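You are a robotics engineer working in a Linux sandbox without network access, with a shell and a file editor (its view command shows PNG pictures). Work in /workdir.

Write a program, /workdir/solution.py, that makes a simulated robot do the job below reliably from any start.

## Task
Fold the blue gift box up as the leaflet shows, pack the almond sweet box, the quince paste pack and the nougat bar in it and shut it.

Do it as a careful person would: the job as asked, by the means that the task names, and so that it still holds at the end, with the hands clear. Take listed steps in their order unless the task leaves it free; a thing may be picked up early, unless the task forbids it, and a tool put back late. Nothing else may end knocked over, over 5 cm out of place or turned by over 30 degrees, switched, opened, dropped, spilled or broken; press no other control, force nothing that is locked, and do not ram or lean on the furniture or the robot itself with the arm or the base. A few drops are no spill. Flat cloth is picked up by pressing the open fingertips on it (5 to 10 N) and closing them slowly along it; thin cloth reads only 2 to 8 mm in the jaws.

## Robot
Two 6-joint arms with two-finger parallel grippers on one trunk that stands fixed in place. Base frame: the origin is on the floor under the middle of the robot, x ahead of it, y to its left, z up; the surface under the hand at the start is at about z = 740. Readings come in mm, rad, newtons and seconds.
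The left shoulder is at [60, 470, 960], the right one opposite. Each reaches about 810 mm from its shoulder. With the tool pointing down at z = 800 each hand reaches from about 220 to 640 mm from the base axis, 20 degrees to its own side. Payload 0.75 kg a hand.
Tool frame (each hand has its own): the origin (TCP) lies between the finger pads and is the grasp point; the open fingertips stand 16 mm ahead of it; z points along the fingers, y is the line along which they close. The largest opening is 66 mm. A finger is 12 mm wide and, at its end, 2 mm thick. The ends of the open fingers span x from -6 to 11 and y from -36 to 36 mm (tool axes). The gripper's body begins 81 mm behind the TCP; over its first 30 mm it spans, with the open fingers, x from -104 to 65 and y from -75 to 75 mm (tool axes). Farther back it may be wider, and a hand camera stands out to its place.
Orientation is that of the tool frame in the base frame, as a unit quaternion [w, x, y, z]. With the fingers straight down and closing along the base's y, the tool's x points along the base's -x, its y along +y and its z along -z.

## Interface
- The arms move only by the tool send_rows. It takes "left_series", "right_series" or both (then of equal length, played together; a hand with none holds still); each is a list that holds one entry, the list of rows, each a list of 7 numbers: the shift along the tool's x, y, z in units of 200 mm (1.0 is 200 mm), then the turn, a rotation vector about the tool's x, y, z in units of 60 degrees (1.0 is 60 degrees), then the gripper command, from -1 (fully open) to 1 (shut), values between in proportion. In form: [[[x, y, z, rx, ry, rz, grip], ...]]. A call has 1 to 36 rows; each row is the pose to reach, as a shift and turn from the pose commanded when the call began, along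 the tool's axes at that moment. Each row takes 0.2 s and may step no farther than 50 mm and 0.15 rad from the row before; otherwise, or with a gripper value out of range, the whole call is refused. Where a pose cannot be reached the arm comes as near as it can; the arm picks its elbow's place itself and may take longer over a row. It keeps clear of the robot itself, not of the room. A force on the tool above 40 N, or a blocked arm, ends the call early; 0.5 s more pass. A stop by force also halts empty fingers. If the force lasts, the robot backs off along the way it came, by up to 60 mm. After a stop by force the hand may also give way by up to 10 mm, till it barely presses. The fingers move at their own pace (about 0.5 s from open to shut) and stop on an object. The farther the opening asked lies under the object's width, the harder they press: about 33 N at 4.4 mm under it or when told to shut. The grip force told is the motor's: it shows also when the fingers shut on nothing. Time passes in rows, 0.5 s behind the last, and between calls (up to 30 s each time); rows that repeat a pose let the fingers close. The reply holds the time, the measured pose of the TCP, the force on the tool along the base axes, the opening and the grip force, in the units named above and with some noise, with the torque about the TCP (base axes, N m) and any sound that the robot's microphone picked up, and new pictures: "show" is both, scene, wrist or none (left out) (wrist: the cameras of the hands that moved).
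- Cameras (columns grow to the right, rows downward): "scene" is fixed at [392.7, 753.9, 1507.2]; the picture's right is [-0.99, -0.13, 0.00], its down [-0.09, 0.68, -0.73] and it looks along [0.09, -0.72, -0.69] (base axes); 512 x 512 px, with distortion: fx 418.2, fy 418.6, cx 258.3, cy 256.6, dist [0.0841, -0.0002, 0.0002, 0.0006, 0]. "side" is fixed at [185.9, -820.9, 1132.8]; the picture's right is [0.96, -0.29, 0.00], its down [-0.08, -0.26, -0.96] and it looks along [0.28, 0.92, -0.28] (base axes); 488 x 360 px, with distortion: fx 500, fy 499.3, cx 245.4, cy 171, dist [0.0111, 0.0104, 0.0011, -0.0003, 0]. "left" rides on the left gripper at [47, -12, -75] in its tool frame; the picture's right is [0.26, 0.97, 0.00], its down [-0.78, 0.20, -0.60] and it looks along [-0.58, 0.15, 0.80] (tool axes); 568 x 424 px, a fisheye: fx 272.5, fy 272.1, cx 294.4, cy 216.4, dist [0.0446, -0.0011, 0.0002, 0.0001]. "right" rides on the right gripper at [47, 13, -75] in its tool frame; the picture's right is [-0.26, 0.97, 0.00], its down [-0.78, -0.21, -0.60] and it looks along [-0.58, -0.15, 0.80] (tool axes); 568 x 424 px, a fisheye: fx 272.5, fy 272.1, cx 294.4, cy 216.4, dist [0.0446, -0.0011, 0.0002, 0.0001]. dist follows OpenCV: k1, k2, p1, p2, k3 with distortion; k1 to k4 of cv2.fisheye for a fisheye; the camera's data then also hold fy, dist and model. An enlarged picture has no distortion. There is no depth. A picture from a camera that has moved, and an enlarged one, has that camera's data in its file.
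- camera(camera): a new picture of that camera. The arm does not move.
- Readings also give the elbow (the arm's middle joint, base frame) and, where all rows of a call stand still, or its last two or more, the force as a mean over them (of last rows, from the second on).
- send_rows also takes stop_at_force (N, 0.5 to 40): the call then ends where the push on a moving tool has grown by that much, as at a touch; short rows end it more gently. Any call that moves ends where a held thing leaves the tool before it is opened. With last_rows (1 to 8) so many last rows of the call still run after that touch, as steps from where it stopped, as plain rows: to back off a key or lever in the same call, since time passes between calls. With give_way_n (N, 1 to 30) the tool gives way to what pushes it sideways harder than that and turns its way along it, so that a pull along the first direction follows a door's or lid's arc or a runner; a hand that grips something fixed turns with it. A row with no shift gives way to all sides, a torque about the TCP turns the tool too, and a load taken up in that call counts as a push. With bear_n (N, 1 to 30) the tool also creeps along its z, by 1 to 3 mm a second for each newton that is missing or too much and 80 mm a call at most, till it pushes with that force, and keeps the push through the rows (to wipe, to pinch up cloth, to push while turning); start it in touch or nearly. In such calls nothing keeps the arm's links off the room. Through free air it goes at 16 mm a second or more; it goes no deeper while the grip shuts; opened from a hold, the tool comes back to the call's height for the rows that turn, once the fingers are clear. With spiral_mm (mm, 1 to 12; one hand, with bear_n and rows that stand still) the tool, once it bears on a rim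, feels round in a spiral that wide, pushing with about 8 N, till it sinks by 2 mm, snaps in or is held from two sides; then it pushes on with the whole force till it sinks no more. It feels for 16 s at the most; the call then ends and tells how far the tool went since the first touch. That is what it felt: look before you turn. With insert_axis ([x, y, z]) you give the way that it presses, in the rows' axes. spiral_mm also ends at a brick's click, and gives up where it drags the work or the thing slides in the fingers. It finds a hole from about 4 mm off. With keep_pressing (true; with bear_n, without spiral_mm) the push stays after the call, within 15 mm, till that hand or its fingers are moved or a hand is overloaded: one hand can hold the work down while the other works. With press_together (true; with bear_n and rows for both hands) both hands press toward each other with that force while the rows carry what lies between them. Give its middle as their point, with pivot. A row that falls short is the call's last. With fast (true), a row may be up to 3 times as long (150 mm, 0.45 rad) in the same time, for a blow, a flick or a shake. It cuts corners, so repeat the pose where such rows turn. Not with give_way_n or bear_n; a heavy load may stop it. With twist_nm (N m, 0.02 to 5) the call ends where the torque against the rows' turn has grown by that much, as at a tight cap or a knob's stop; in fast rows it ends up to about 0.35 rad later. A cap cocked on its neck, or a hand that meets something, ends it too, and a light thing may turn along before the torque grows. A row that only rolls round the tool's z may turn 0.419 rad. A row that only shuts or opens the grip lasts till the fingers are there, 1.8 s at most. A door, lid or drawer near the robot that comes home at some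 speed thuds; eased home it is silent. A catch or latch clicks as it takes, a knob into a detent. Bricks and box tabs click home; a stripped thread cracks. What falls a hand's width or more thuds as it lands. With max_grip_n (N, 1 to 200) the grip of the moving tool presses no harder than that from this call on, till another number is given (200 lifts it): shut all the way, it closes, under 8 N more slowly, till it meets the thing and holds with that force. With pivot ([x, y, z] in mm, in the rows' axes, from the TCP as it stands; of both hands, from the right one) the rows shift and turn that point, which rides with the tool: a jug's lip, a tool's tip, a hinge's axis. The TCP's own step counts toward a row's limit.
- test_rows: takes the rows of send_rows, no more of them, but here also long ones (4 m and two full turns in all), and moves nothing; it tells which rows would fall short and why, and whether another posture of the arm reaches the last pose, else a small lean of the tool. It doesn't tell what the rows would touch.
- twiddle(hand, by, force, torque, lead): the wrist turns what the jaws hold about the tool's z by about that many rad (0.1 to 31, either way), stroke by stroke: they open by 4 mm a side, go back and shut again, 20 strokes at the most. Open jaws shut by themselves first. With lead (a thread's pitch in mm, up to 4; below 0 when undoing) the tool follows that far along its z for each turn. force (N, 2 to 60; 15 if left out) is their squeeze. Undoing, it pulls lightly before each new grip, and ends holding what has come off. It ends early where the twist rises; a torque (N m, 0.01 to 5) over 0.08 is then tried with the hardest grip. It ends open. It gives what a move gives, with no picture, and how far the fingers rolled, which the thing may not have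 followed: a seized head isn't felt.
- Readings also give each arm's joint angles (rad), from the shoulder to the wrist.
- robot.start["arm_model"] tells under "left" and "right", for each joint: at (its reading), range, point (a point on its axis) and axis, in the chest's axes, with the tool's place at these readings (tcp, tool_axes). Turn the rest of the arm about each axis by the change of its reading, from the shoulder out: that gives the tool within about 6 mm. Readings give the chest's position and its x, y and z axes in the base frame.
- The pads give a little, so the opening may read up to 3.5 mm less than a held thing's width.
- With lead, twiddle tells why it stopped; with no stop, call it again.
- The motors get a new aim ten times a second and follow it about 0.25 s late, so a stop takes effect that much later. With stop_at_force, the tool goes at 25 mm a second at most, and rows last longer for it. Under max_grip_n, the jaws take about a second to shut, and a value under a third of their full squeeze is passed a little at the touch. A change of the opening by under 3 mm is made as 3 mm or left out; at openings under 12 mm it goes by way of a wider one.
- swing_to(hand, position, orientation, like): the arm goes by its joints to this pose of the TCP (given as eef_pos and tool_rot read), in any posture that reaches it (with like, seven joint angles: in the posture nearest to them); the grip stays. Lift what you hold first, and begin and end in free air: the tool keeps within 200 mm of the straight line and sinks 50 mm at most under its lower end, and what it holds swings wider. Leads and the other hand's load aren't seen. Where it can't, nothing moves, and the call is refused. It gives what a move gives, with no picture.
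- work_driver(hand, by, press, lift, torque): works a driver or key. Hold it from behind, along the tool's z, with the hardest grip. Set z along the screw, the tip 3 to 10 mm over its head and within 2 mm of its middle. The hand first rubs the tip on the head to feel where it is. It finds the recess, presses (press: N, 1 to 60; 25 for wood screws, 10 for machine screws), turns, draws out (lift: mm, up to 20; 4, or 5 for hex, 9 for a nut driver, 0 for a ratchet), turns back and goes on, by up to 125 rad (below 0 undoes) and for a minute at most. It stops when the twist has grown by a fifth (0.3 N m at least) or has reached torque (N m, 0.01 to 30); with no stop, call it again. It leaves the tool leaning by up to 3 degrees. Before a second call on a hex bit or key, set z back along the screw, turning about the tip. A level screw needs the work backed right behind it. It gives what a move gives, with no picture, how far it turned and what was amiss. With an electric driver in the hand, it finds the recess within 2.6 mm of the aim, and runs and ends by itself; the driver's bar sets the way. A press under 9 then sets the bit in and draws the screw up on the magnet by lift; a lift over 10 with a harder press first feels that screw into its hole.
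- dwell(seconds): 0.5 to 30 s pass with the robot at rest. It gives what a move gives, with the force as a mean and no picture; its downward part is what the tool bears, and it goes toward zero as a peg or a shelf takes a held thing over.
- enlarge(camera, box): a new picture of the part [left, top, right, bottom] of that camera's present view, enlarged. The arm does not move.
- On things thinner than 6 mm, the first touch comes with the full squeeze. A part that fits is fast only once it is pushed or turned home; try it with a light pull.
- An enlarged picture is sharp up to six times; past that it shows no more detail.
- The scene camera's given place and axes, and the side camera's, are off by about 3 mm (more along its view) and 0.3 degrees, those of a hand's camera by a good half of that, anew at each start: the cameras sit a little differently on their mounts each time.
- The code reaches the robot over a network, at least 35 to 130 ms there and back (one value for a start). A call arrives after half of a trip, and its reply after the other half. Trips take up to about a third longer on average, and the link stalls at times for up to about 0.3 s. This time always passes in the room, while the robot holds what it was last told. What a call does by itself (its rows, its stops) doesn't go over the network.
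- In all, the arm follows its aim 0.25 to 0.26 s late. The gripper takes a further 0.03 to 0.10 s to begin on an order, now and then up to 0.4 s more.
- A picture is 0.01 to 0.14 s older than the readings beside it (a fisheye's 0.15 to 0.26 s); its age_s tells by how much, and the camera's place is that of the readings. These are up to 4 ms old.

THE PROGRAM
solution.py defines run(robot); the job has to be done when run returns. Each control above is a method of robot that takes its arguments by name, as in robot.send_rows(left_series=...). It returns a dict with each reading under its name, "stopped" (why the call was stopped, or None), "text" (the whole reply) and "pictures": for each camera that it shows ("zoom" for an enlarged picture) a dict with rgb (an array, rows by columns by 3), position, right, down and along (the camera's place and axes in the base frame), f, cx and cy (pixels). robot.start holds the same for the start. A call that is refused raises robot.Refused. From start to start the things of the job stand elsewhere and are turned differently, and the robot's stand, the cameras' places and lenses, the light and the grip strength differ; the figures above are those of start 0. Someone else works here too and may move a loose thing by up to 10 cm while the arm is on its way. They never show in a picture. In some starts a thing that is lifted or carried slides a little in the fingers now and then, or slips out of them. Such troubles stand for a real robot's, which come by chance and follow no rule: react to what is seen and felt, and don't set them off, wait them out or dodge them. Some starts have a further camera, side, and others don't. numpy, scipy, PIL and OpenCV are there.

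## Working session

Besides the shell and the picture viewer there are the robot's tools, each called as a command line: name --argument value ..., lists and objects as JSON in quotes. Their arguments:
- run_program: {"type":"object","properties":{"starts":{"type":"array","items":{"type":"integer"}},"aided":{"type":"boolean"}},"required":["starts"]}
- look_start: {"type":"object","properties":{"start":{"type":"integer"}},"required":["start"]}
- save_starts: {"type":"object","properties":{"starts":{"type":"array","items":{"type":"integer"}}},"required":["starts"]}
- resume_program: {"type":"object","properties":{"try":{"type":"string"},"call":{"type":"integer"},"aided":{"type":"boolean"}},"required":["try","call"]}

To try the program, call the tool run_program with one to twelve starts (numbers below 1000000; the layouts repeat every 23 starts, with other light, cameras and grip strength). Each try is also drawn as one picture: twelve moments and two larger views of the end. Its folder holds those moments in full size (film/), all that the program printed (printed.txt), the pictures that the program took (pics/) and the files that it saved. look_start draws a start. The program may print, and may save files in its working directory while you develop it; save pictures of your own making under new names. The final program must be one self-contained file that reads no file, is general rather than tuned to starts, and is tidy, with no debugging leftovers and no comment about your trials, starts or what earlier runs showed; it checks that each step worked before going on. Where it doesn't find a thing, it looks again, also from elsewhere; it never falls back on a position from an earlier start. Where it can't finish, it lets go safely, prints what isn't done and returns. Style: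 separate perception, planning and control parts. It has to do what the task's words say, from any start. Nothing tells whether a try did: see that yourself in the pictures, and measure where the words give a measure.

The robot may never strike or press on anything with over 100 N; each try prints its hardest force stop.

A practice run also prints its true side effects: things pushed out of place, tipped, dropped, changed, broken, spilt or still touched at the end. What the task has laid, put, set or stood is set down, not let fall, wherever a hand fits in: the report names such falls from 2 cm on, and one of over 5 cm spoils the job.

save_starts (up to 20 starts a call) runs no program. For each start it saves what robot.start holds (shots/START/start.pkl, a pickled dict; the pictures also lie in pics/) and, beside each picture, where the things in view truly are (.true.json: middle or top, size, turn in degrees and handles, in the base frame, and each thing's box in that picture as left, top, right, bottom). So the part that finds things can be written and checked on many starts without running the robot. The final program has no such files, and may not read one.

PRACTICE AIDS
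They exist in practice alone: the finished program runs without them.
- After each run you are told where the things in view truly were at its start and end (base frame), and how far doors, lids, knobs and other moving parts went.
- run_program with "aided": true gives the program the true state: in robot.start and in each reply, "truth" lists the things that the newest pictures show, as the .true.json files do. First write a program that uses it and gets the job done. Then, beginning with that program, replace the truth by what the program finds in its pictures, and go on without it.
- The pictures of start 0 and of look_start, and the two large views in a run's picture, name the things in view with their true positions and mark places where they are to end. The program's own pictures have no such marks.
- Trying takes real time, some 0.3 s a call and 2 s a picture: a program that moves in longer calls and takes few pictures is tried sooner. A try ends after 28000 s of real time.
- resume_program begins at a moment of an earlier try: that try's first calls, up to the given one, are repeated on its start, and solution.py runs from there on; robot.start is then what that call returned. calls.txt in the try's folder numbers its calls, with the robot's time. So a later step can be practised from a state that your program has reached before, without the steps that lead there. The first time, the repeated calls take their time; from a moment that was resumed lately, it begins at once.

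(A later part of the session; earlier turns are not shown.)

View /workdir/view/m.png

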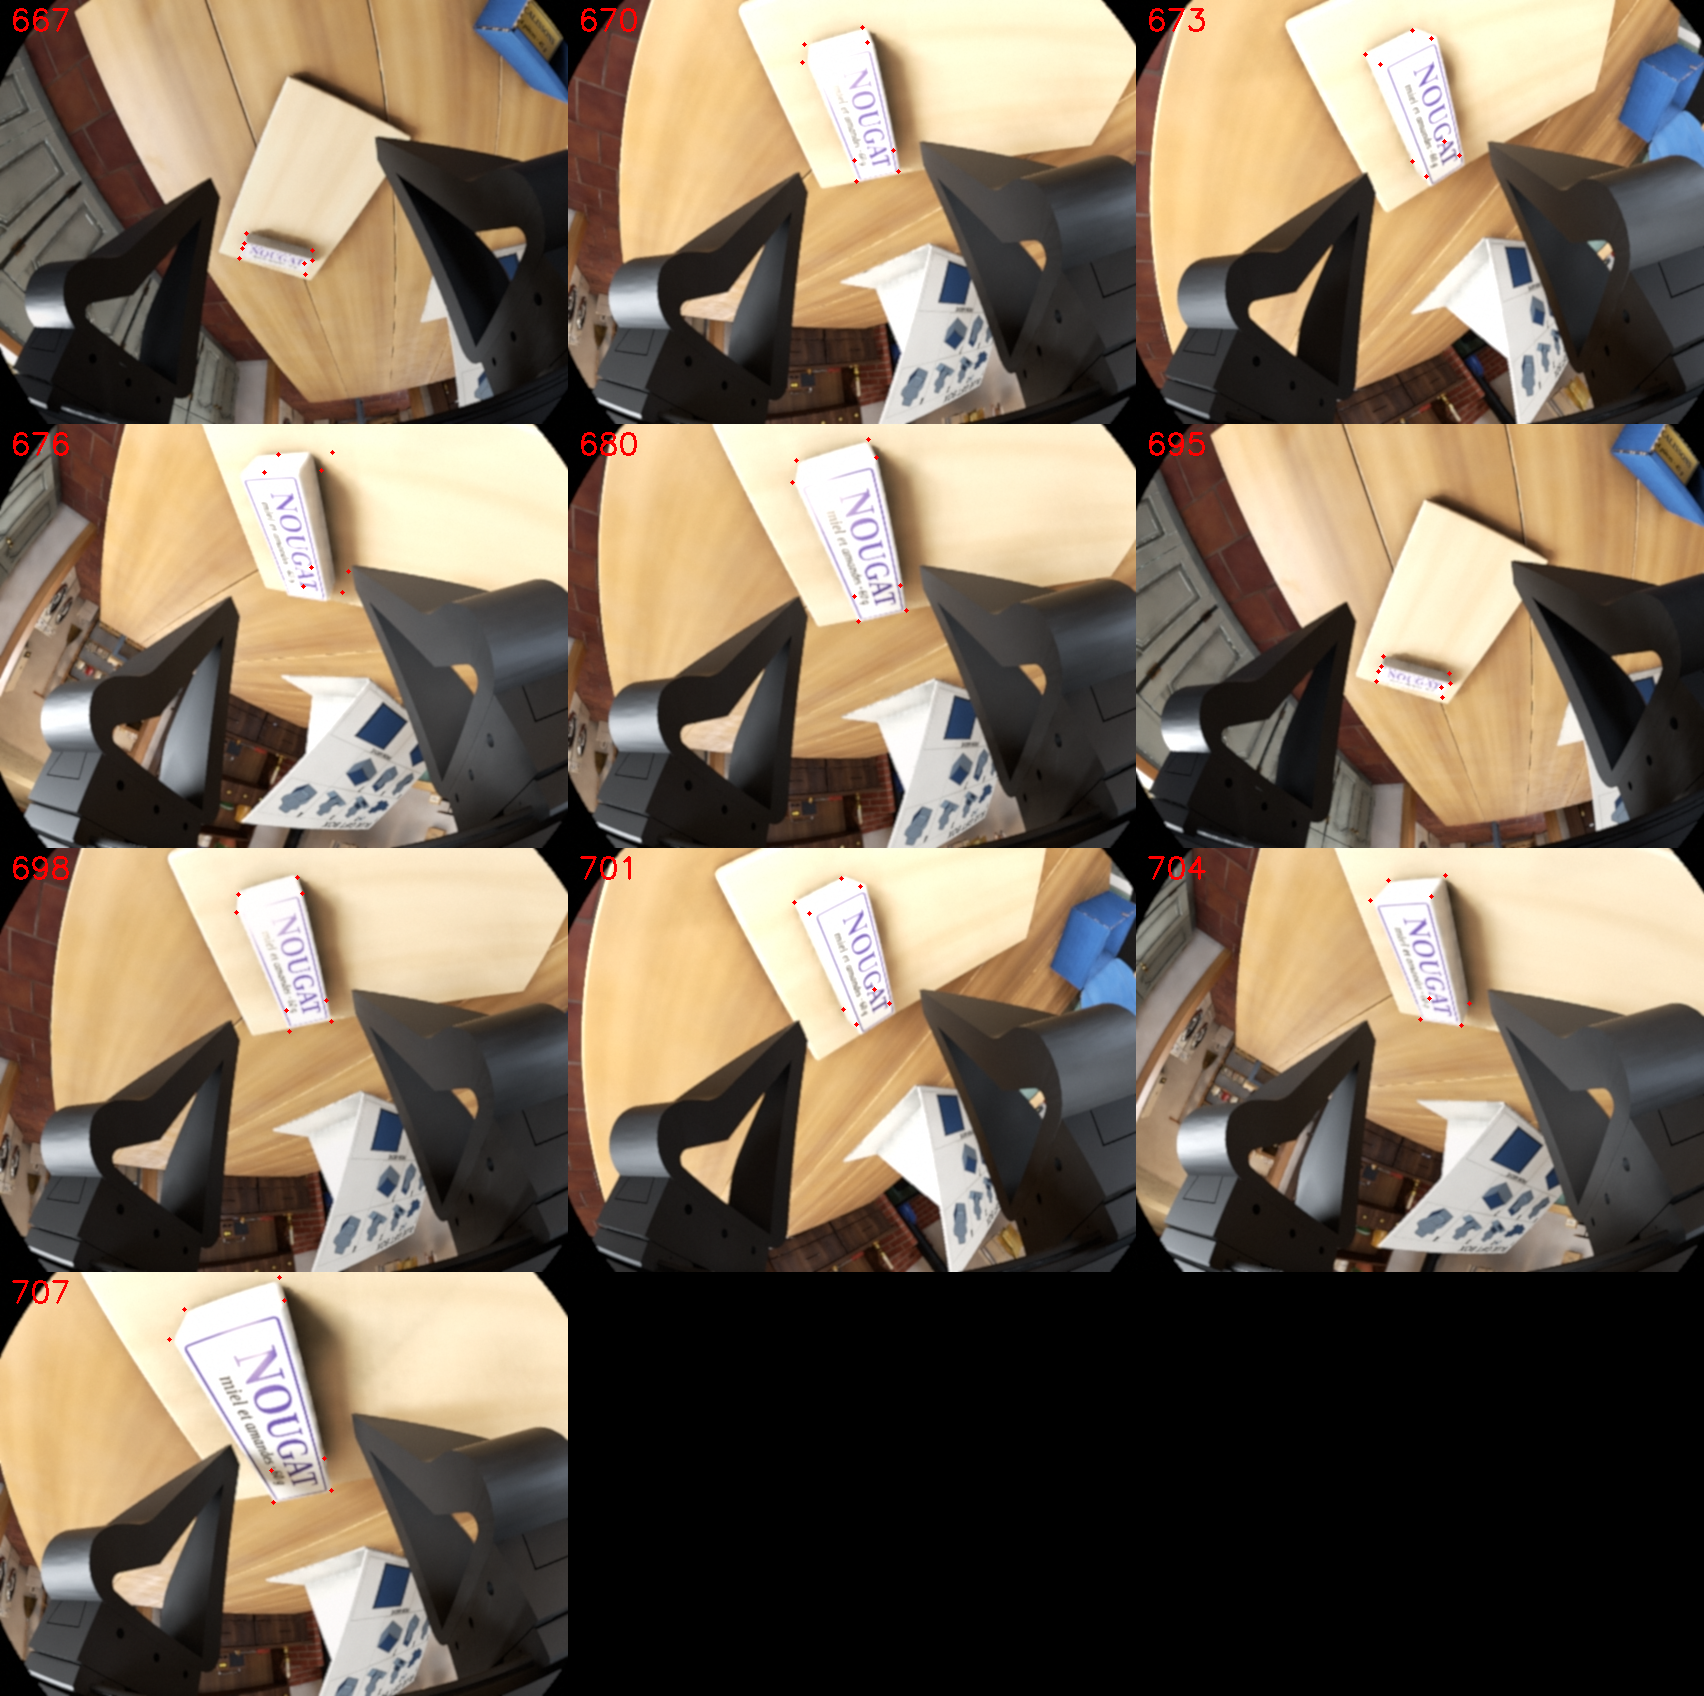

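```bash
cd /workdir; grep -n "lid" runs/075_start*/printed.txt | grep -v "^.*look" | tail -n 60 | cut -c1-240; ls runs | tail -n 30 | tr '\n' ' '
```

```text
074_start20 074_start22 074_start3 074_start4 074_start5 074_start6 075_start11 075_start13 075_start18 075_start19 075_start2 075_start20 075_start21 075_start22 075_start23 075_start24 075_start28 075_start31 076_start106 076_start107 076_start108 076_start109 076_start110 076_start111 076_start112 076_start113 076_start114 076_start115 076_start116 076_start117 
```

```bash
cd /workdir; tail -n 22 runs/075_start11/printed.txt | cut -c1-260; echo ....;  for d in runs/075_start*; do echo $d; tail -n 9 $d/printed.txt | cut -c1-220; done; cat src/dev.py | head -120
```

```text
stage 8 ["Trying to fold the panel 'front': the right hand does not bear on the blank", "Trying to fold the panel 'front': the right hand does not bear on the blank"]
....
runs/075_start11
stage 8 ["Trying to fold the panel 'front': the right hand does not bear on the blank", "Trying to fold the panel 'front': the right hand does not bear on the blank"]
runs/075_start13
stage 8 []
runs/075_start18
stage 8 ["Trying to fold the panel 'front': stopped in row 21 (right hand): the force on t"]
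runs/075_start19
stage 8 []
runs/075_start2
stage 8 []
runs/075_start20
stage 5 ['Trying to pack the nougat bar: the nougat bar has been moved', 'TROUBLE could not pack the nougat bar']
runs/075_start21
stage 8 ["Trying to fold the panel 'left inner': send_rows was refused: row 6 steps farthe", "Trying to fold the panel 'left inner': send_rows was refused: row 4 steps farthe"]
runs/075_start22
stage 8 ["Trying to fold the panel 'front': the right hand does not bear on the blank"]
runs/075_start23
stage 8 []
runs/075_start24
stage 8 ["Trying to fold the panel 'front': the right hand does not bear on the blank"]
runs/075_start28
stage 8 []
runs/075_start31
stage 8 []


# ================================================================ DEV
import pickle, base64, time, traceback
np.set_printoptions(precision=1, suppress=True, linewidth=200)
import builtins, os
def print(*a,**k):
    if os.getcwd()=='/tmp/dry' or os.getcwd()=='/workdir': return builtins.print(*a,**k)
    with open('log.txt','a') as f: builtins.print(*a,**k,file=f)
def note(*a): print(*[round(float(x),1) if isinstance(x,(float,np.floating)) else x for x in a])
class Proxy:
    def __init__(s, r, n=0): s.r=r; s.n=n; s.start=r.start; s.Refused=r.Refused; s.last=r.start; s.trace=False; s.job=None
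    def __getattr__(s, k):
        f=getattr(s.r,k)
        def g(**kw):
            s.n+=1; out=f(**kw)
            if 'truth' in out: s.last=out
            for l in out['text'].split('\n'):
                if any(w in l.lower() for w in('sound','click','heard','thud','short','buckl')): print('   !',s.n,l[:90])
            if out.get('stopped') and 'left the tool' not in out['stopped']: print('   stop',s.n,out['stopped'][11:75])
            return out
        return g
def short(n): return ''.join(w[0] for w in n.split()).upper() if ' ' in n else n
TN={'front wall':'front','back wall':'back','wall top':'rim','outer wall':'outer','inner wall':'inner','lid wing':'wing','tuck flap':'tuck'}
def truth_angles(j):
    o={}
    for t in j.robot.last.get('truth',[]):
        if 'now' in t:
            n=t['name'].replace('blue gift box ','')
            for a,b in TN.items(): n=n.replace(a,b)
            o[n]=t['now']
    return o
def truth_box(j):
    T={t['name']:t for t in j.robot.last.get('truth',[])}; t=T.get('blue gift box')
    if t is None: return None,0
    ax=[(np.degrees(np.arctan2(T[k]['axis'][1],T[k]['axis'][0]))+d) for k,d in(('blue gift box front wall',-90),('blue gift box back wall',90),('blue gift box left outer wall',0)) if k in T]
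    y=t['yaw']+90; y=y+np.mean([wrap(a-y) for a in ax]) if ax else y
    return on_table(t['centre'][0],t['centre'][1],y),t['tilt']
def sync(j):
    B,_=truth_box(j); j.box=j.G@B; j.angles.update({k:v for k,v in truth_angles(j).items() if k in PANELS})
TITEMS={}
def true_item(j,name):
    name=name.split()[0]
    for t in j.robot.last.get('truth',[]):
        if t['name'].startswith(name): TITEMS[name]=t
    t=TITEMS.get(name) or {'almond':dict(centre=[588,-241,761],size=[80,45,18],yaw=-126),'quince':dict(centre=[520,-186,761],size=[70,40,18],yaw=-135),'nougat':dict(centre=[457,-137,762],size=[95,30,20],yaw=-125)}[name]
    return j.G@frame(pos=[0,0,t['centre'][2]-t['size'][2]/2-740])@on_table(*t['centre'][:2],t['yaw']),t['size']
def items(j):
    B=truth_box(j)[0]
    if B is not None: print('   items',[(t['name'][0],*apply(inv(B),t['centre']).round().tolist(),round(wrap(2*(t['yaw']-yaw_of(B)))/2),t['tilt']) for t in j.robot.last.get('truth',[]) if t['name'][:6] in('almond','quince','nougat')])
SEEN={}
def say(j,arm,tag='',across=0):
    B,tilt=truth_box(j); A=truth_angles(j); d=inv(j.box)@getattr(j,'G',np.eye(4))@B if B is not None else np.eye(4)
    print(f'#{j.robot.n}',tag,arm.name[0],apply(inv(j.box)@arm.pose,[0,across*arm.side*arm.gap/2,TIP]),'F',(j.box[:3,:3].T@arm.force).round(0).astype(int),'g%.0f/%.1f'%(arm.gap,j.readings[arm.name+'_grasp_force']),
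          'dB',np.r_[d[:2,3],yaw_of(d)].round(0).astype(int),'t%.0f'%tilt if tilt else '',' '.join(f'{short(k)}={v:.0f}' for k,v in sorted(A.items()) if abs(v-SEEN.get(k,0))>1.5))
    SEEN.update({k:v for k,v in A.items() if abs(v-SEEN.get(k,0))>1.5})
def save(j,name):
    st={k:v for k,v in j.__dict__.items() if k not in('link','left','right','holder','pictures')}; st['holder']=j.holder and j.holder.name
    arms={a.name:{'offset':a.offset,**{k:v for k,v in a.__dict__.items() if k not in('link','readings','chain','other')}} for a in(j.left,j.right)}
    R=j.link.robot; start={k:R.start[k] for k in('arm_model','chest position')}; start['pictures']={h:{**R.start['pictures'][h],'rgb':np.zeros((424,568,0))} for h in HANDS}
    st['clicks']=j.link.clicks
    pickle.dump((R.n,st,arms,start,{k:v for k,v in j.link.readings.items() if k not in('pictures','truth','text')}),open(f'state_{name}.pkl','wb'))
def shot(j,cam='side',c=(0,0,50),r=170):
    d=j.cams.get(cam) or j.cams['scene']; cam=cam if cam in j.cams else 'scene'; p=Picture(d); x,y=p.project(apply(j.box,c)); k=p.focal[0]*r/np.linalg.norm(apply(j.box,c)-p.pose[:3,3]); w,h=p.size
    j.robot.enlarge(camera=cam,box=[int(max(0,x-k)),int(max(0,y-k*h/w)),int(min(w,x+k)),int(min(h,y+k*h/w))])
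import sys
_move=Arm.move; TRACE=set(); TSEEN={}
def move(self,goals,*a,**k):
    try: return _move(self,goals,*a,**k)
    finally:
        f=sys._getframe(1)
        while f.f_code.co_name in('through','lead_lid','straddle','bear','approach','lift_off'): f=f.f_back
        if f.f_code.co_name not in('fly','settle','press_again') and os.getcwd()!='/tmp/dry':
            j=JOB; B,tilt=truth_box(j); A=truth_angles(j); d=inv(j.box)@j.G@B if B is not None else np.eye(4); ch={k:v for k,v in A.items() if abs(v-TSEEN.get(k,0))>1.5}; TSEEN.update(ch)
            with open('trace.txt','a') as o: builtins.print(f'#{j.robot.n} {f.f_code.co_name}:{f.f_lineno-f.f_code.co_firstlineno}',self.name[0],apply(inv(j.box)@self.pose,[TIP_MIDDLE,0,TIP]).round(0).astype(int),'e',(j.box[:3,:3].T@(self.pose-self.goal)[:3,3]).round(0).astype(int),'F',(j.box[:3,:3].T@self.force).round(0).astype(int),'g%.0f/%.1f'%(self.gap,self.squeeze),'dB',np.r_[d[:2,3],yaw_of(d)].round(0).astype(int),'t%.0f'%tilt if tilt else '',' '.join(f'{short(k)}={v:.0f}' for k,v in sorted(ch.items())),file=o)
Arm.move=move
def trace(*n): pass
def packed_pic(p): return {**p.__dict__,'rgb':cv2.imencode('.png',p.rgb)[1].tobytes()}
def true_items(j): return {t['name']:(j.G@frame(pos=[0,0,t['centre'][2]-t['size'][2]/2-740])@on_table(*t['centre'][:2],t['yaw']),t['tilt']) for t in j.robot.last.get('truth',[]) if t['name'] in ITEMS}
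def record(j,kind,pics,**more):
    B,tilt=truth_box(j); pickle.dump(dict(pics=[packed_pic(p) for p in pics],box=None if B is None else j.G@B,known=truth_angles(j),items=true_items(j),**more),open(f'{kind}_{j.robot.n:04d}.pkl','wb'))
Hands.robot=property(lambda s:s.link.robot); Hands.readings=property(lambda s:s.link.readings); Hands.G=np.eye(4)
_track=track_box; LAST={}
def track_box(views,box,angles,free,before,held):
    out=_track(views,box,angles,free,before,held); LAST.update(views=views,args=(box,dict(angles),free,before,held),out=(out[0],dict(out[1]),out[2])); return out
_view=Hands.view
def view(j,arm,hidden=()):
    v=_view(j,arm,hidden); v.hidden=[*arm.other.bodies(),*[apply(j.box@p,item_corners(n,3)) for n,p in j.contents.items()],*hidden]; LAST['view']=v; TRUE.update(truth_angles(j)); return v
Hands.view=view; TRUE={}; FALLBACK=False
_look=Hands.look
def look(j):
    t=time.process_time(); TRUE.clear(); LAST.pop('out',None)
    try: _look(j)
    except Trouble:
        if not(FALLBACK and TRUE): raise
    B,tilt=truth_box(j); b,a,s=LAST['out']; free=LAST['args'][2]; txt=''
    if B is not None:
        if not hasattr(j,'gauged'): j.G=b@inv(B); j.gauged=True; txt='G %s'%np.r_[(b-B)[:2,3],yaw_of(j.G)]
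        e=inv(j.G@B)@b; txt+=' e(%.0f %.0f %.0f)'%(*e[:2,3],yaw_of(e)); A={k:v for k,v in TRUE.items() if k in PANELS}
        def err(k):
            if k.endswith('inner'): r=k[:-5]+'rim'; return a[k]+a[r]-A[k]-A.get(r,a[r])
            return 0 if k.endswith('rim') or k in j.locked else a[k]-A[k]
        txt+=' t%.0f'%tilt if tilt else ''
        txt+=' '+' '.join(f'{short(k)}={v:.0f}'+(f'({err(k):+.0f})' if abs(err(k))>4 else '') for k,v in sorted(A.items()) if abs(v-SEEN.get(k,0))>4 or abs(err(k))>7); SEEN.update({k:v for k,v in A.items() if abs(v-SEEN.get(k,0))>4})
        if FALLBACK and(apart(j.G@B,b)>7 or max(abs(err(k)) for k in A)>18 or s<.7):
            txt+=' SYNC'; j.box=j.G@B; j.angles.update(A); j.seen=dict(j.angles)
    else: txt=' '.join(f'{short(k)}={a[k]:.0f}' for k in LAST['args'][3])
    record(j,'look',[v.picture for v in LAST['views']],hidden=[v.hidden for v in LAST['views']],args=LAST['args'],out=LAST['out'],true=dict(TRUE)); save(j,'%04d'%j.robot.n)
    print(f'#{j.robot.n} {b[0,3]:.0f},{b[1,3]:.0f},{yaw_of(b):.0f} {s:.2f}'+('x%d'%len(LAST['views']) if len(LAST['views'])>2 else ''),txt)
Hands.look=look
_glance=Hands.glance
def glance(j,arm,hidden=()):
    LAST.pop('view',None)
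    try: _glance(j,arm,hidden)
    finally:
        if 'view' in LAST:
            v=LAST['view']; s,area=v.agreement(j.box,j.angles); record(j,'glance',[v.picture],hidden=[v.hidden],args=(j.box,dict(j.angles)))
            if s<.88: print('   glance %.2f %d'%(s,area))
Hands.glance=glance
def begin(robot):
```

```bash
cd /workdir; for d in runs/076_start*; do echo $d $(ls $d/pics | tail -n 14 | grep png | tr '\n' ' '); cat $d/printed.txt; done; ls x | tr '\n' ' '; ls runs | tr '\n' ' ' | cut -c1-3000
```

```text
runs/076_start106 854_left.png 874_left.png 877_left.png 885_left.png 900_left.png 903_left.png 906_left.png
Trying to fold the left ears and outer wall: the box seems to have been moved
Trying to pack the nougat bar: the nougat bar has been moved
The box is folded, packed and shut.
runs/076_start107 921_left.png 925_right.png 944_left.png 947_left.png 951_right.png 971_left.png 974_left.png
Trying to fold the panel 'lid': the box seems to have been moved
Trying to fold the panel 'lid': the tuck flap has slipped out of the jaws
Trying to fold the panel 'lid': the tuck flap has slipped out of the jaws
Trying to fold the panel 'lid': the tuck flap has slipped out of the jaws
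Trying to fold the panel 'lid': the tuck flap has slipped out of the jaws
Stopped: could not fold the panel 'lid'. Not done: shut the lid.
runs/076_start108 843_left.png 846_left.png 855_left.png 869_left.png 872_left.png 875_left.png 878_left.png
The box is folded, packed and shut.
runs/076_start109 739_left.png 742_left.png 764_left.png 767_left.png 774_left.png 789_left.png 792_left.png
The box is folded, packed and shut.
runs/076_start110 750_right.png 753_right.png 756_right.png 759_right.png 763_right.png 771_left.png 774_left.png
Trying to pack the nougat bar: the nougat bar has been moved
Trying to pack the nougat bar: the nougat bar has been moved
Trying to pack the nougat bar: the nougat bar has been moved
Trying to pack the nougat bar: the nougat bar has been moved
Trying to pack the nougat bar: the nougat bar has been moved
Stopped: could not pack the nougat bar. Not done: pack the sweets, fold the lid's wings and tuck flap, shut the lid.
runs/076_start111 750_left.png 770_left.png 773_left.png 781_left.png 796_left.png 799_left.png 802_left.png
Trying to pack the quince paste pack: the quince paste pack has been moved
The box is folded, packed and shut.
runs/076_start112 800_left.png 803_left.png 810_left.png 824_left.png 827_left.png 831_left.png 834_left.png
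The box is folded, packed and shut.
runs/076_start113 834_left.png 837_left.png 841_left.png 855_left.png 858_left.png 861_left.png 864_left.png
The box is folded, packed and shut.
runs/076_start114 769_left.png 788_left.png 791_left.png 799_left.png 813_left.png 816_left.png 819_left.png
The box is folded, packed and shut.
runs/076_start115 836_left.png 839_left.png 861_left.png 864_left.png 872_left.png 887_left.png 890_left.png
Trying to pack the almond sweet box: the almond sweet box has been moved
The box is folded, packed and shut.
runs/076_start116 815_left.png 818_left.png 839_left.png 842_left.png 850_left.png 865_left.png 868_left.png
The box is folded, packed and shut.
runs/076_start117 783_left.png 786_left.png 794_left.png 809_left.png 812_left.png 815_left.png 818_left.png
The box is folded, packed and shut.
e1.py e10.py e11.py e12.py e13.py e14.py e15.py e16.py e17.py e18.py e19.py e2.py e20.py e21.py e22.py e23.py e24.py e25.py e26.py e27.py e28.py e29.py e3.py e30.py e31.py e32.py e33.py e34.py e4.py e5.py e6.py e7.py e8.py e9.py f1.py f2.py g1.py g2.py g3.py lib1.py t.py 003_start0 004_start0 005_start0 006_start0 007_start0 008_start0 009_start0 010_start0 011_start0 012_start0 013_start0 014_start0 014_start18 015_start0 015_start18 016_start0 016_start7 017_start0 018_start0 019_start0 020_start0 021_start0 022_start0 023_start0 024_start0 025_start0 026_start0 027_start0 028_start0 029_start0 030_start0 031_start0 032_start0 033_start0 034_start0 035_start0 036_start0 037_start0 038_start0 039_start0 040_start0 041_start0 042_start0 043_start0 044_start0 045_start0 046_start0 047_start0 048_start0 049_start0 050_start0 051_start0 052_start0 053_start0 054_start0 055_start0 056_start0 057_start0 058_start0 059_start0 060_start0 061_start1 061_start14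 061_start2 061_start20 061_start6 061_start8 062_start1 062_start14 062_start2 062_start20 063_start2 064_start2 065_start20 066_start20 067_start2 068_start2 069_start2 070_start2 071_start0 071_start1 071_start10 071_start11 071_start12 071_start3 071_start4 071_start5 071_start6 071_start7 071_start8 071_start9 072_start10 072_start12 072_start7 072_start9 073_start10 073_start12 073_start7 073_start9 074_start11 074_start13 074_start14 074_start15 074_start16 074_start17 074_start20 074_start22 074_start3 074_start4 074_start5 074_start6 075_start11 075_start13 075_start18 075_start19 075_start2 075_start20 075_start21 075_start22 075_start23 075_start24 075_start28 075_start31 076_start106 076_start107 076_start108 076_start109 076_start110 076_start111 076_start112 076_start113 076_start114 076_start115 076_start116 076_start117 
```

```bash
cd /workdir; for d in runs/075_start* runs/073_start* runs/072_start*; do echo $d; grep -E "pinch_tuck|lead_tuck_in|shut_lid" $d/trace.txt 2>/dev/null | cut -c1-150; done 2>&1 | head -210
```

```text
runs/075_start11
#801 pinch_tuck:16 l [154 -14 195] e [ 1 -2 -3] F [11 -8  2] g60/0.0 dB [-3 -2  1]  
#802 pinch_tuck:18 l [ 28 -12 152] e [1 1 0] F [ 6 -4  4] g48/1.5 dB [-3 -2  1]  lid=12 tuck=111
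#803 pinch_tuck:19 l [ 23 -11 141] e [-1  1 -4] F [-8  3  4] g40/1.8 dB [-3 -2  1]  lid=17 tuck=129
#804 lead_tuck_in:3 l [  6 -11 117] e [5 1 2] F [ 5 -5  2] g36/1.6 dB [-3 -2  1]  lid=29 tuck=139
#805 lead_tuck_in:6 l [ -9 -11  83] e [5 1 4] F [0 0 7] g37/2.2 dB [-2 -1  1]  lid=59 tuck=141
#806 lead_tuck_in:10 l [-17 -12  80] e [6 1 4] F [-3  5  6] g46/3.3 dB [-2 -1  1]  lid=65 tuck=128
#807 lead_tuck_in:11 l [-41 -12  81] e [6 0 2] F [ 5 -6  1] g66/0.9 dB [-15  -2  -1]  lid=67 tuck=105
#808 shut_lid:8 l [-45 -12  63] e [4 0 1] F [ 0 -1  6] g66/0.0 dB [-15  -2  -1]  lid=91 tuck=88
#809 shut_lid:9 l [-45 -12  63] e [4 0 1] F [-1  2 14] g66/0.1 dB [-15  -2  -1]  
#811 shut_lid:11 l [-47 -10 110] e [ 2  2 -3] F [ 0  0 -4] g66/0.0 dB [-18   1  -1]  
runs/075_start13
#780 pinch_tuck:16 l [151 -14 201] e [ 1 -1  3] F [11 -8  1] g60/0.0 dB [-4  5  0]  lid=-33
#781 pinch_tuck:18 l [ 26 -11 152] e [-1  1 -1] F [ 5 -3  4] g48/1.5 dB [-4  5  0]  lid=11 tuck=112
#782 pinch_tuck:19 l [ 22 -12 140] e [-1  0 -5] F [-7  4  3] g41/1.8 dB [-4  5  0]  lid=15 tuck=131
#783 lead_tuck_in:3 l [  4 -10 117] e [2 2 2] F [ 4 -4  2] g37/1.2 dB [-4  5  0]  lid=29 tuck=138
#784 lead_tuck_in:6 l [-13 -11  83] e [2 1 4] F [-1  0  7] g38/3.4 dB [-4  5  0]  lid=59 tuck=140
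#785 lead_tuck_in:10 l [-19 -13  81] e [ 4 -1  5] F [-3  4  5] g45/2.8 dB [-3  4  0]  lid=63 tuck=128
#786 lead_tuck_in:11 l [-41 -11  82] e [5 1 3] F [ 5 -6  1] g66/0.7 dB [-14   5   0]  lid=66 tuck=105
#787 shut_lid:8 l [-47 -11  64] e [3 1 2] F [0 0 5] g66/0.4 dB [-14   5   0]  lid=89 tuck=90
#788 shut_lid:9 l [-47 -11  63] e [3 1 1] F [-5  5 13] g66/0.0 dB [-14   5   0]  lid=91 tuck=88
#790 shut_lid:11 l [-48 -12 111] e [ 1  0 -2] F [ 0  1 -3] g66/0.1 dB [-16   6   0]  
runs/075_start18
#761 pinch_tuck:16 l [150 -12 202] e [1 0 3] F [12 -8  2] g60/0.1 dB [-4  2  0]  
#762 pinch_tuck:18 l [ 29 -11 154] e [2 1 1] F [ 5 -3  4] g48/1.3 dB [-4  2  0]  lid=12 tuck=113
#763 pinch_tuck:19 l [ 22 -12 140] e [-1  0 -4] F [-7  3  2] g41/1.3 dB [-4  2  0]  lid=13 tuck=128
#764 lead_tuck_in:3 l [  6 -10 117] e [4 2 2] F [ 4 -5  0] g37/1.4 dB [-4  2  0]  lid=27 tuck=139
#765 lead_tuck_in:6 l [ -8 -11  84] e [6 1 5] F [0 1 6] g38/2.5 dB [-4  2  0]  back=91 lid=56 tuck=142
#766 lead_tuck_in:10 l [-17 -12  80] e [6 0 4] F [-2  5  4] g47/3.2 dB [-4  2  0]  lid=63 tuck=130
#767 lead_tuck_in:11 l [-40 -11  82] e [7 1 4] F [ 4 -5  1] g66/0.4 dB [-17   2  -1]  tuck=105
#768 shut_lid:8 l [-45 -11  64] e [4 1 1] F [0 0 6] g66/1.0 dB [-17   2  -1]  lid=91 tuck=89
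#769 shut_lid:9 l [-45 -11  63] e [4 1 1] F [-5  6 13] g66/0.0 dB [-17   2  -1]  
#771 shut_lid:11 l [-47 -11 110] e [ 2  1 -2] F [ 0  0 -3] g66/0.0 dB [-18   3  -1]  
runs/075_start19
#732 pinch_tuck:16 l [153 -13 199] e [ 0 -1  1] F [11 -8  0] g60/0.1 dB [0 3 0]  lid=-32
#733 pinch_tuck:18 l [ 27 -10 152] e [0 2 0] F [ 4 -2  4] g48/0.8 dB [0 3 0]  lid=14 tuck=107
#734 pinch_tuck:19 l [ 22 -12 140] e [-1  0 -4] F [-8  2  4] g40/1.4 dB [0 3 0]  lid=17 tuck=124
#735 lead_tuck_in:3 l [  4 -11 118] e [3 1 3] F [ 4 -4  1] g37/1.1 dB [0 3 0]  lid=30 tuck=135
#736 lead_tuck_in:6 l [-12 -11  83] e [3 1 3] F [1 1 6] g37/3.0 dB [1 3 0]  lid=60 tuck=137
#737 lead_tuck_in:10 l [-19 -12  79] e [4 0 3] F [-3  4  4] g46/3.3 dB [1 3 0]  lid=66 tuck=121
#738 lead_tuck_in:11 l [-42 -13  81] e [ 4 -1  3] F [ 4 -5 -2] g66/0.0 dB [-12   2  -3]  lid=68 tuck=104
#739 shut_lid:8 l [-47 -12  63] e [2 0 1] F [-2 -1  6] g66/0.1 dB [-12   2  -3]  lid=90 tuck=90
#740 shut_lid:9 l [-47 -12  62] e [2 0 0] F [ 0  0 12] g66/0.1 dB [-12   2  -3]  
#742 shut_lid:11 l [-48 -11 110] e [ 1  1 -2] F [-1  0 -4] g66/0.1 dB [-13   4  -3]  
runs/075_start2
#751 pinch_tuck:16 l [152 -11 200] e [0 1 2] F [11 -8  1] g60/0.2 dB [-1  1  0]  
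#752 pinch_tuck:18 l [ 24 -13 154] e [-3 -1  1] F [ 5 -4  3] g48/1.1 dB [-1  1  0]  lid=16 tuck=104
#753 pinch_tuck:19 l [ 22 -14 141] e [-1 -2 -3] F [-6  2  4] g40/1.2 dB [-1  1  0]  lid=18 tuck=126
#754 lead_tuck_in:3 l [  4 -12 119] e [3 0 4] F [ 3 -4  0] g37/1.3 dB [-1  2  0]  lid=31 tuck=135
#755 lead_tuck_in:6 l [-12 -13  84] e [ 3 -1  4] F [0 0 6] g38/2.4 dB [-1  2  0]  back=91 lid=61 tuck=137
#756 lead_tuck_in:10 l [-19 -14  81] e [ 4 -2  5] F [-2  3  3] g46/3.3 dB [-1  1  0]  lid=66 tuck=123
#757 lead_tuck_in:11 l [-43 -14  82] e [ 3 -2  4] F [ 4 -5 -1] g66/0.4 dB [-14   2  -4]  lid=68 tuck=104
#758 shut_lid:8 l [-48 -14  66] e [ 1 -2  4] F [ 0 -1  5] g66/0.1 dB [-15   2  -4]  lid=89 tuck=91
#759 shut_lid:9 l [-48 -13  63] e [ 1 -1  1] F [-3  2 11] g66/0.7 dB [-15   2  -4]  lid=91 tuck=88
#761 shut_lid:11 l [-49 -12 113] e [1 0 1] F [ 0  1 -3] g66/0.0 dB [-15   2  -4]  
runs/075_start20
runs/075_start21
#790 pinch_tuck:16 l [152 -10 198] e [-1  2  0] F [11 -7  0] g60/0.1 dB [-2  3  0]  
#791 pinch_tuck:18 l [ 27 -13 152] e [ 0 -1 -1] F [ 4 -2  3] g48/1.1 dB [-2  3  0]  lid=12 tuck=114
#792 pinch_tuck:19 l [ 24 -14 140] e [ 1 -2 -4] F [-5  2  3] g40/1.1 dB [-2  3  0]  lid=14 tuck=130
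#793 lead_tuck_in:3 l [  5 -13 117] e [ 4 -1  2] F [ 4 -4  0] g37/1.4 dB [-2  3  0]  lid=28 tuck=139
#794 lead_tuck_in:6 l [-11 -15  83] e [ 3 -3  3] F [0 0 6] g37/2.8 dB [-2  3  0]  lid=60 tuck=141
#795 lead_tuck_in:10 l [-18 -16  79] e [ 5 -4  4] F [-5  5  6] g46/2.9 dB [-2  2  0]  lid=65 tuck=128
#796 lead_tuck_in:11 l [-43 -13  81] e [ 4 -1  3] F [ 5 -5  0] g66/0.2 dB [-16   5  -1]  lid=68 tuck=105
#797 shut_lid:8 l [-47 -13  64] e [ 2 -1  2] F [-1 -1  5] g66/0.1 dB [-16   5  -1]  lid=91 tuck=89
#798 shut_lid:9 l [-47 -13  64] e [ 3 -1  2] F [-2  0 19] g66/0.1 dB [-16   5  -1]  
#800 shut_lid:11 l [-46 -13 111] e [ 3 -1 -1] F [ 0  0 -4] g66/0.1 dB [-16   6  -1]  
runs/075_start22
#720 pinch_tuck:16 l [151 -14 205] e [ 2 -2  6] F [11 -8  2] g60/0.0 dB [-5  2  1]  
#721 pinch_tuck:18 l [ 26 -12 151] e [-1  0 -1] F [ 3 -2  5] g49/1.8 dB [-5  2  1]  lid=15 tuck=118
#722 pinch_tuck:19 l [ 23 -13 138] e [-1 -1 -6] F [-5  4  4] g42/1.2 dB [-5  2  1]  tuck=133
#723 lead_tuck_in:3 l [  6 -11 115] e [4 1 1] F [ 4 -4  2] g36/1.8 dB [-5  3  1]  LR=93 lid=28 tuck=142
#724 lead_tuck_in:6 l [-12 -12  82] e [3 0 2] F [-1  0  6] g36/3.1 dB [-5  3  1]  lid=61
#725 lead_tuck_in:10 l [-18 -13  79] e [ 5 -1  3] F [-4  4  6] g45/2.7 dB [-3  1  1]  lid=67 tuck=131
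#726 lead_tuck_in:11 l [-42 -12  79] e [5 0 1] F [ 5 -5  0] g66/0.1 dB [-16   3  -2]  lid=70 tuck=104
#727 shut_lid:8 l [-45 -12  64] e [4 0 2] F [-3  2 14] g66/0.0 dB [-16   3  -2]  lid=92 tuck=88
#728 shut_lid:9 l [-45 -12  64] e [4 0 2] F [-1  2 16] g66/0.1 dB [-16   3  -2]  
#730 shut_lid:11 l [-49 -10 110] e [ 0  2 -2] F [ 1  0 -3] g66/0.1 dB [-19   4  -2]  
runs/075_start23
#702 pinch_tuck:16 l [151 -15 196] e [ 0 -3 -3] F [ 9 -8  1] g60/0.0 dB [-2  2  0]  lid=-33
#703 pinch_tuck:18 l [ 26 -10 152] e [-1  2 -1] F [ 4 -3  4] g48/1.5 dB [-2  2  0]  lid=16 tuck=109
#704 pinch_tuck:19 l [ 22 -13 139] e [-1 -1 -6] F [-6  2  4] g40/1.2 dB [-2  2  0]  tuck=126
#705 lead_tuck_in:3 l [  4 -10 115] e [3 2 1] F [ 4 -5  1] g36/2.0 dB [-2  3  0]  lid=32 tuck=137
#706 lead_tuck_in:6 l [-12 -11  82] e [3 1 2] F [-1  1  6] g37/3.1 dB [-2  3  0]  back=91 lid=63
#707 lead_tuck_in:10 l [-19 -12  80] e [4 0 4] F [-2  4  4] g45/2.8 dB [-1  3  0]  lid=66 tuck=125
#708 lead_tuck_in:11 l [-41 -11  81] e [6 1 2] F [ 4 -5  0] g66/0.5 dB [-12   4  -3]  lid=69 tuck=104
#709 shut_lid:8 l [-46 -10  64] e [4 2 2] F [ 1 -1  4] g66/1.0 dB [-12   4  -3]  lid=90 tuck=90
#710 shut_lid:9 l [-45 -11  63] e [4 1 1] F [-2  3 12] g66/0.4 dB [-12   4  -3]  
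#712 shut_lid:11 l [-48 -12 113] e [2 0 1] F [ 0  0 -2] g66/0.1 dB [-12   4  -3]  
runs/075_start24
#762 pinch_tuck:16 l [152 -14 199] e [-1 -2  1] F [11 -9  2] g60/0.0 dB [-3  1  0]  
#763 pinch_tuck:18 l [ 27 -11 152] e [ 0  1 -1] F [ 6 -5  4] g48/0.7 dB [-3  1  0]  lid=12 tuck=111
#764 pinch_tuck:19 l [ 21 -11 140] e [-2  1 -4] F [-8  4  4] g40/1.5 dB [-3  1  0]  lid=18 tuck=128
#765 lead_tuck_in:3 l [  8  -8 117] e [6 4 3] F [ 5 -4  1] g37/2.3 dB [0 3 3]  lid=30 tuck=136
#767 lead_tuck_in:6 l [-12 -11  83] e [2 1 4] F [0 1 6] g37/3.4 dB [2 2 2]  lid=63 tuck=135
#768 lead_tuck_in:10 l [-19 -12  79] e [4 0 3] F [-3  3  2] g45/3.3 dB [2 2 2]  lid=70 tuck=119
#769 lead_tuck_in:11 l [-44 -13  81] e [ 3 -1  3] F [ 4 -5  0] g66/0.2 dB [-11   1  -2]  tuck=104
#770 shut_lid:8 l [-47 -13  65] e [ 2 -1  2] F [ 1 -1  5] g66/0.1 dB [-11   1  -2]  lid=91 tuck=89
#771 shut_lid:9 l [-47 -13  64] e [2 0 1] F [ 0  0 13] g66/0.7 dB [-11   1  -2]  
#773 shut_lid:11 l [-48 -11 112] e [2 1 0] F [ 0  0 -3] g66/0.0 dB [-13   2  -2]  
runs/075_start28
#732 pinch_tuck:16 l [153 -12 198] e [0 0 1] F [11 -8  0] g60/0.1 dB [-1  2  0]  
#733 pinch_tuck:18 l [ 24 -11 152] e [-3  1  0] F [ 5 -2  3] g48/0.6 dB [-1  2  0]  lid=14 tuck=108
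#734 pinch_tuck:19 l [ 21 -11 141] e [-3  1 -3] F [-9  4  4] g40/1.2 dB [-1  2  0]  lid=19 tuck=126
#735 lead_tuck_in:3 l [  4 -11 117] e [2 1 2] F [ 4 -4  2] g36/1.9 dB [6 2 1]  lid=35 tuck=132
#736 lead_tuck_in:6 l [-14 -12  82] e [1 0 3] F [ 1 -1  4] g37/2.9 dB [7 2 1]  lid=65
#737 lead_tuck_in:10 l [-21 -13  78] e [ 2 -1  2] F [-3  5  3] g46/2.6 dB [9 1 1]  lid=71 tuck=107
#738 lead_tuck_in:11 l [-43 -12  81] e [4 0 2] F [ 5 -6  0] g66/0.8 dB [-3  0 -3]  tuck=103
#739 shut_lid:8 l [-47 -12  65] e [2 0 2] F [ 0 -1  6] g66/0.2 dB [-3  0 -3]  lid=90 tuck=90
#740 shut_lid:9 l [-47 -12  63] e [2 0 1] F [0 1 9] g66/0.6 dB [-3  0 -3]  lid=91 tuck=88
#742 shut_lid:11 l [-49 -11 112] e [1 1 0] F [-1  1 -4] g66/0.1 dB [-3  1 -3]  
runs/075_start31
#845 pinch_tuck:16 l [151 -14 197] e [ 0 -2 -1] F [11 -7  2] g60/0.1 dB [-3  2  0]  
#846 pinch_tuck:18 l [ 29 -10 151] e [ 2  2 -2] F [ 5 -3  5] g48/1.7 dB [-3  2  0]  lid=14 tuck=114
#847 pinch_tuck:19 l [ 23 -12 138] e [ 0  0 -7] F [-7  3  4] g40/1.0 dB [-3  2  0]  tuck=129
#848 lead_tuck_in:3 l [  7 -10 115] e [5 2 0] F [ 4 -4  3] g37/1.1 dB [-3  2  0]  lid=28 tuck=139
#849 lead_tuck_in:6 l [ -9 -11  80] e [6 1 0] F [1 0 6] g37/3.2 dB [-3  2  0]  lid=60 tuck=142
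#850 lead_tuck_in:10 l [-16 -11  78] e [6 1 2] F [-1  4  3] g45/3.9 dB [-3  2  0]  lid=65 tuck=130
#851 lead_tuck_in:11 l [-41 -12  79] e [6 0 0] F [ 5 -5  1] g66/1.3 dB [-16   1  -3]  lid=68 tuck=104
#852 shut_lid:8 l [-45 -12  63] e [4 0 1] F [ 1 -1  5] g66/0.2 dB [-16   1  -3]  lid=90 tuck=90
#853 shut_lid:9 l [-45 -11  62] e [4 1 0] F [ 3 -1 11] g66/0.6 dB [-16   1  -3]  
#855 shut_lid:11 l [-48 -10 106] e [ 2  2 -6] F [-1  0 -5] g66/0.1 dB [-20   5  -3]  
runs/073_start10
#828 lead_tuck_in:9 l [148 -13 193] e [ 1 -1 -2] F [14 -8  2] g60/0.0 dB [-5  6  1]  lid=-33
#829 lead_tuck_in:11 l [ 27 -12 154] e [1 0 1] F [ 6 -3  4] g48/0.9 dB [-5  6  1]  lid=8 tuck=111
#830 lead_tuck_in:12 l [ 22 -13 143] e [-2 -1 -1] F [-9  3  5] g41/2.2 dB [4 4 4]  lid=18 tuck=116
#831 lead_tuck_in:13 l [-19 -13 101] e [ 2 -1  3] F [ 3 -5 -1] g40/1.2 dB [9 7 5]  lid=56 tuck=108
#832 lead_tuck_in:14 l [-26 -13  81] e [ 1 -1  3] F [-1 -2  4] g41/2.3 dB [10  7  5]  lid=69 tuck=104
#833 lead_tuck_in:17 l [-31 -13  78] e [ 4 -1  2] F [-3  2  1] g47/0.3 dB [10  7  5]  lid=73 tuck=102
#834 lead_tuck_in:18 l [-40 -12  79] e [6 0 3] F [-2  3  1] g66/0.0 dB [10  7  5]  
#835 shut_lid:8 l [-41 -13  71] e [ 7 -1 14] F [-3  5 19] g66/0.0 dB [10  5  5]  lid=79 tuck=99
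#836 shut_lid:9 l [-41 -13  71] e [ 8  0 13] F [-4  5 26] g66/0.1 dB [10  5  5]  
#838 shut_lid:11 l [-47 -11 108] e [2 1 1] F [ 0  1 -3] g66/0.0 dB [6 8 3]  LW=102
#853 shut_lid:8 l [-44 -15  70] e [ 4 -3 12] F [-4  5 21] g66/0.1 dB [ 3 -3  0]  lid=81 tuck=97
#854 shut_lid:9 l [-44 -15  69] e [ 4 -3 12] F [-5  5 28] g66/0.0 dB [ 3 -3  0]  
#856 shut_lid:11 l [-47 -12 106] e [ 2  0 -1] F [-1  1 -3] g66/0.0 dB [0 0 0]  LW=110 lid=83 tuck=95
runs/073_start12
#830 lead_tuck_in:9 l [152 -13 190] e [-2 -1 -4] F [12 -8  1] g60/0.0 dB [ 1  7 -1]  
#831 lead_tuck_in:11 l [ 28 -10 152] e [2 2 0] F [ 5 -3  4] g48/1.7 dB [ 1  7 -1]  back=91 lid=12 tuck=113
#832 lead_tuck_in:12 l [ 23 -12 142] e [ 0  0 -3] F [-9  4  5] g41/2.2 dB [11  6  2]  lid=22 tuck=115
#833 lead_tuck_in:13 l [-17 -11 101] e [4 1 3] F [ 3 -4  2] g38/0.9 dB [17  9  2]  lid=59 tuck=103
#834 lead_tuck_in:14 l [-24 -12  82] e [4 0 4] F [ 2 -1  5] g39/0.7 dB [17 10  2]  lid=71
#835 lead_tuck_in:17 l [-29 -12  79] e [6 0 3] F [-3  4  3] g46/0.2 dB [16 10  2]  lid=74 tuck=102
#836 lead_tuck_in:18 l [-39 -11  79] e [7 1 3] F [-2  4  1] g66/0.4 dB [15  9  1]  
#837 shut_lid:8 l [-42 -11  61] e [6 1 4] F [1 0 5] g66/0.1 dB [14  9  1]  lid=89 tuck=91
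#838 shut_lid:9 l [-44 -11  57] e [5 1 0] F [ 2 -1 11] g66/0.0 dB [14  9  1]  lid=91 tuck=88
#840 shut_lid:11 l [-46 -12 107] e [3 0 0] F [ 1  0 -3] g66/0.1 dB [12 10  0]  
runs/073_start7
#794 lead_tuck_in:9 l [156 -13 195] e [-1 -1  1] F [ 12 -10   2] g60/0.1 dB [-3  0  1]  
#795 lead_tuck_in:11 l [ 26 -12 153] e [0 0 1] F [ 6 -4  4] g48/1.2 dB [-3  0  1]  lid=13 tuck=106
#796 lead_tuck_in:12 l [ 22 -12 140] e [-2  0 -4] F [-8  3  4] g40/1.6 dB [8 0 3]  lid=23 tuck=113
#797 lead_tuck_in:13 l [-18 -11 100] e [3 1 2] F [ 3 -5  0] g40/1.6 dB [12  2  3]  lid=58 tuck=101
#798 lead_tuck_in:14 l [-19 -13  95] e [ 9 -1 16] F [-3  5 20] g43/11.8 dB [14  1  1]  
#812 lead_tuck_in:9 l [  1 -13 170] e [ 0 -1  2] F [1 0 2] g60/0.0 dB [-2  2 -1]  RR=91
#813 lead_tuck_in:11 l [-10 -10 125] e [ 0  2 -3] F [-1  0  4] g48/0.2 dB [12  3 -1]  lid=46 tuck=85
#814 lead_tuck_in:12 l [ -6  -9 118] e [ 4  3 -2] F [-1 -1  4] g40/1.1 dB [23  4  1]  lid=50
#815 lead_tuck_in:13 l [-19  -9  98] e [2 3 1] F [ 4 -4 -1] g40/0.5 dB [25  5  1]  lid=63 tuck=76
#816 lead_tuck_in:14 l [-26 -10  80] e [2 2 1] F [ 0 -1  4] g40/0.2 dB [25  5  1]  lid=73 tuck=71
#817 lead_tuck_in:17 l [-33 -11  78] e [2 1 2] F [-3  5  2] g47/0.9 dB [25  5  0]  lid=76 tuck=61
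#818 lead_tuck_in:18 l [-43 -11  79] e [4 1 2] F [-3  4  2] g66/0.0 dB [26  5  0]  
#819 shut_lid:8 l [-46 -11  63] e [3 1 6] F [-1  1  9] g66/0.1 dB [26  5  0]  lid=86 tuck=48
#820 shut_lid:9 l [-46 -11  61] e [2 1 4] F [-3  3 16] g66/0.1 dB [26  5  0]  tuck=40
#822 shut_lid:11 l [-50 -10 107] e [-1  2  0] F [ 0  0 -4] g66/0.1 dB [22  6 -1]  lid=63 tuck=48
#833 lead_tuck_in:9 l [-33 -13 140] e [-1 -1  1] F [ 0 -1  2] g60/0.1 dB [1 1 0]  lid=54
#834 lead_tuck_in:11 l [-23  -9  98] e [ 5  3 -3] F [-3  1  4] g47/0.5 dB [19  3  1]  lid=70 tuck=67
#835 lead_tuck_in:12 l [-18  -7  92] e [ 6  5 -1] F [-6  5  2] g42/0.7 dB [27  2  0]  
#836 lead_tuck_in:13 l [-21 -10  91] e [3 2 0] F [ 1  0 -1] g42/0.1 dB [27  2  0]  
#837 lead_tuck_in:14 l [-25 -13  79] e [ 3 -1  0] F [ 2 -1  3] g42/0.6 dB [28  3  1]  lid=75
#838 lead_tuck_in:17 l [-31 -13  77] e [ 4 -1  1] F [-4  4  2] g45/0.6 dB [28  3  1]  lid=78 tuck=61
#839 lead_tuck_in:18 l [-43 -14  77] e [ 4 -2  1] F [-4  4  2] g66/0.0 dB [28  3  1]  
#840 shut_lid:8 l [-45 -14  63] e [ 4 -2  5] F [-1  2 11] g66/0.1 dB [28  3  1]  lid=86 tuck=47
#841 shut_lid:9 l [-45 -13  61] e [ 3 -1  4] F [-2  3 17] g66/0.1 dB [28  3  1]  tuck=38
#843 shut_lid:11 l [-48 -12 106] e [ 1  0 -1] F [ 1  0 -4] g66/0.0 dB [25  4  0]  lid=63 tuck=48
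#854 lead_tuck_in:9 l [-33 -12 139] e [0 0 0] F [1 0 1] g60/0.1 dB [1 1 0]  lid=54
#855 lead_tuck_in:11 l [-27  -8  98] e [ 2  4 -1] F [-3  3  2] g47/0.1 dB [16  2  1]  lid=70 tuck=67
#856 lead_tuck_in:12 l [-21  -8  91] e [4 4 0] F [-5  4  2] g42/0.7 dB [24  3  2]  lid=72 RI=89
#857 lead_tuck_in:13 l [-22 -11  91] e [2 1 1] F [-3  3  3] g42/0.4 dB [24  3  2]  
#858 lead_tuck_in:14 l [-28 -12  79] e [0 0 0] F [ 1 -1  3] g42/0.7 dB [26  3  2]  lid=75
#859 lead_tuck_in:17 l [-32 -12  77] e [3 0 1] F [-4  4  2] g45/0.6 dB [26  3  2]  lid=77 tuck=61
#860 lead_tuck_in:18 l [-44 -12  77] e [3 0 1] F [-4  4  2] g66/0.0 dB [26  3  2]  
#861 shut_lid:8 l [-40 -15  74] e [ 8 -3 17] F [-3  3 21] g66/0.1 dB [29  0  3]  lid=79
#862 shut_lid:9 l [-40 -15  73] e [ 8 -3 16] F [-3  2 27] g66/0.1 dB [29  0  3]  
#864 shut_lid:11 l [-47 -11 107] e [2 1 0] F [ 0  1 -4] g66/0.1 dB [22  3  2]  lid=63
#875 lead_tuck_in:9 l [-32 -11 133] e [-1  1  1] F [ 1 -1  2] g60/0.1 dB [0 0 0]  lid=54
#876 lead_tuck_in:11 l [-24  -6  97] e [ 4  6 -4] F [-4  5  1] g48/0.5 dB [18  3  0]  lid=70 tuck=67
#877 lead_tuck_in:12 l [-19  -8  91] e [ 6  3 -2] F [-6  4  1] g40/0.5 dB [27  2  1]  
#878 lead_tuck_in:13 l [-22 -10  90] e [ 1  2 -2] F [ 5 -5 -3] g40/0.0 dB [27  2  1]  
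#879 lead_tuck_in:14 l [-26 -12  79] e [2 0 1] F [1 0 4] g40/0.0 dB [27  2  1]  lid=75 tuck=65
#880 lead_tuck_in:17 l [-33 -13  77] e [ 2 -1  1] F [-4  4  2] g46/0.4 dB [27  2  1]  lid=78 tuck=61
#881 lead_tuck_in:18 l [-43 -12  78] e [3 0 1] F [-4  5  1] g66/0.0 dB [27  2  1]  
#882 shut_lid:8 l [-45 -13  63] e [ 3 -1  6] F [-2  2 10] g66/0.0 dB [27  2  1]  lid=86 tuck=48
#883 shut_lid:9 l [-45 -13  61] e [ 4 -1  4] F [-2  3 18] g66/0.1 dB [27  2  1]  tuck=38
#885 shut_lid:11 l [-49 -13 106] e [ 0 -1 -1] F [ 2 -1 -3] g66/0.0 dB [26  2  1]  lid=63 tuck=48
runs/073_start9
#768 lead_tuck_in:9 l [154 -13 196] e [ 1 -1  2] F [14 -8  2] g60/0.1 dB [ 0  5 -1]  lid=-32 tuck=52
#769 lead_tuck_in:11 l [ 25 -12 152] e [-2  0 -1] F [ 6 -2  4] g48/1.0 dB [ 0  5 -1]  lid=13 tuck=109
#770 lead_tuck_in:12 l [ 21 -13 141] e [-3 -1 -4] F [-9  4  3] g42/1.7 dB [8 4 3]  lid=22 tuck=114
#771 lead_tuck_in:13 l [-20 -13  98] e [ 1 -1  1] F [ 3 -5  0] g39/2.8 dB [13  7  3]  lid=59 tuck=104
#772 lead_tuck_in:14 l [-25 -13  82] e [ 2 -1  3] F [ 0 -1  5] g39/1.3 dB [13  7  3]  lid=70
#773 lead_tuck_in:17 l [-31 -13  79] e [ 4 -1  3] F [-3  4  2] g45/0.9 dB [12  8  3]  lid=74 tuck=102
#774 lead_tuck_in:18 l [-42 -12  78] e [4 0 2] F [-3  4  2] g66/0.0 dB [11  7  3]  
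#775 shut_lid:8 l [-45 -12  59] e [4 0 2] F [1 0 4] g66/0.1 dB [11  7  3]  lid=89 tuck=91
#776 shut_lid:9 l [-46 -11  56] e [ 2  1 -1] F [ 3 -3  8] g66/0.1 dB [11  7  3]  lid=91 tuck=88
#778 shut_lid:11 l [-48 -11 107] e [1 1 0] F [ 0  0 -4] g66/0.1 dB [9 9 2]  
runs/072_start10
runs/072_start12
runs/072_start7
runs/072_start9
```

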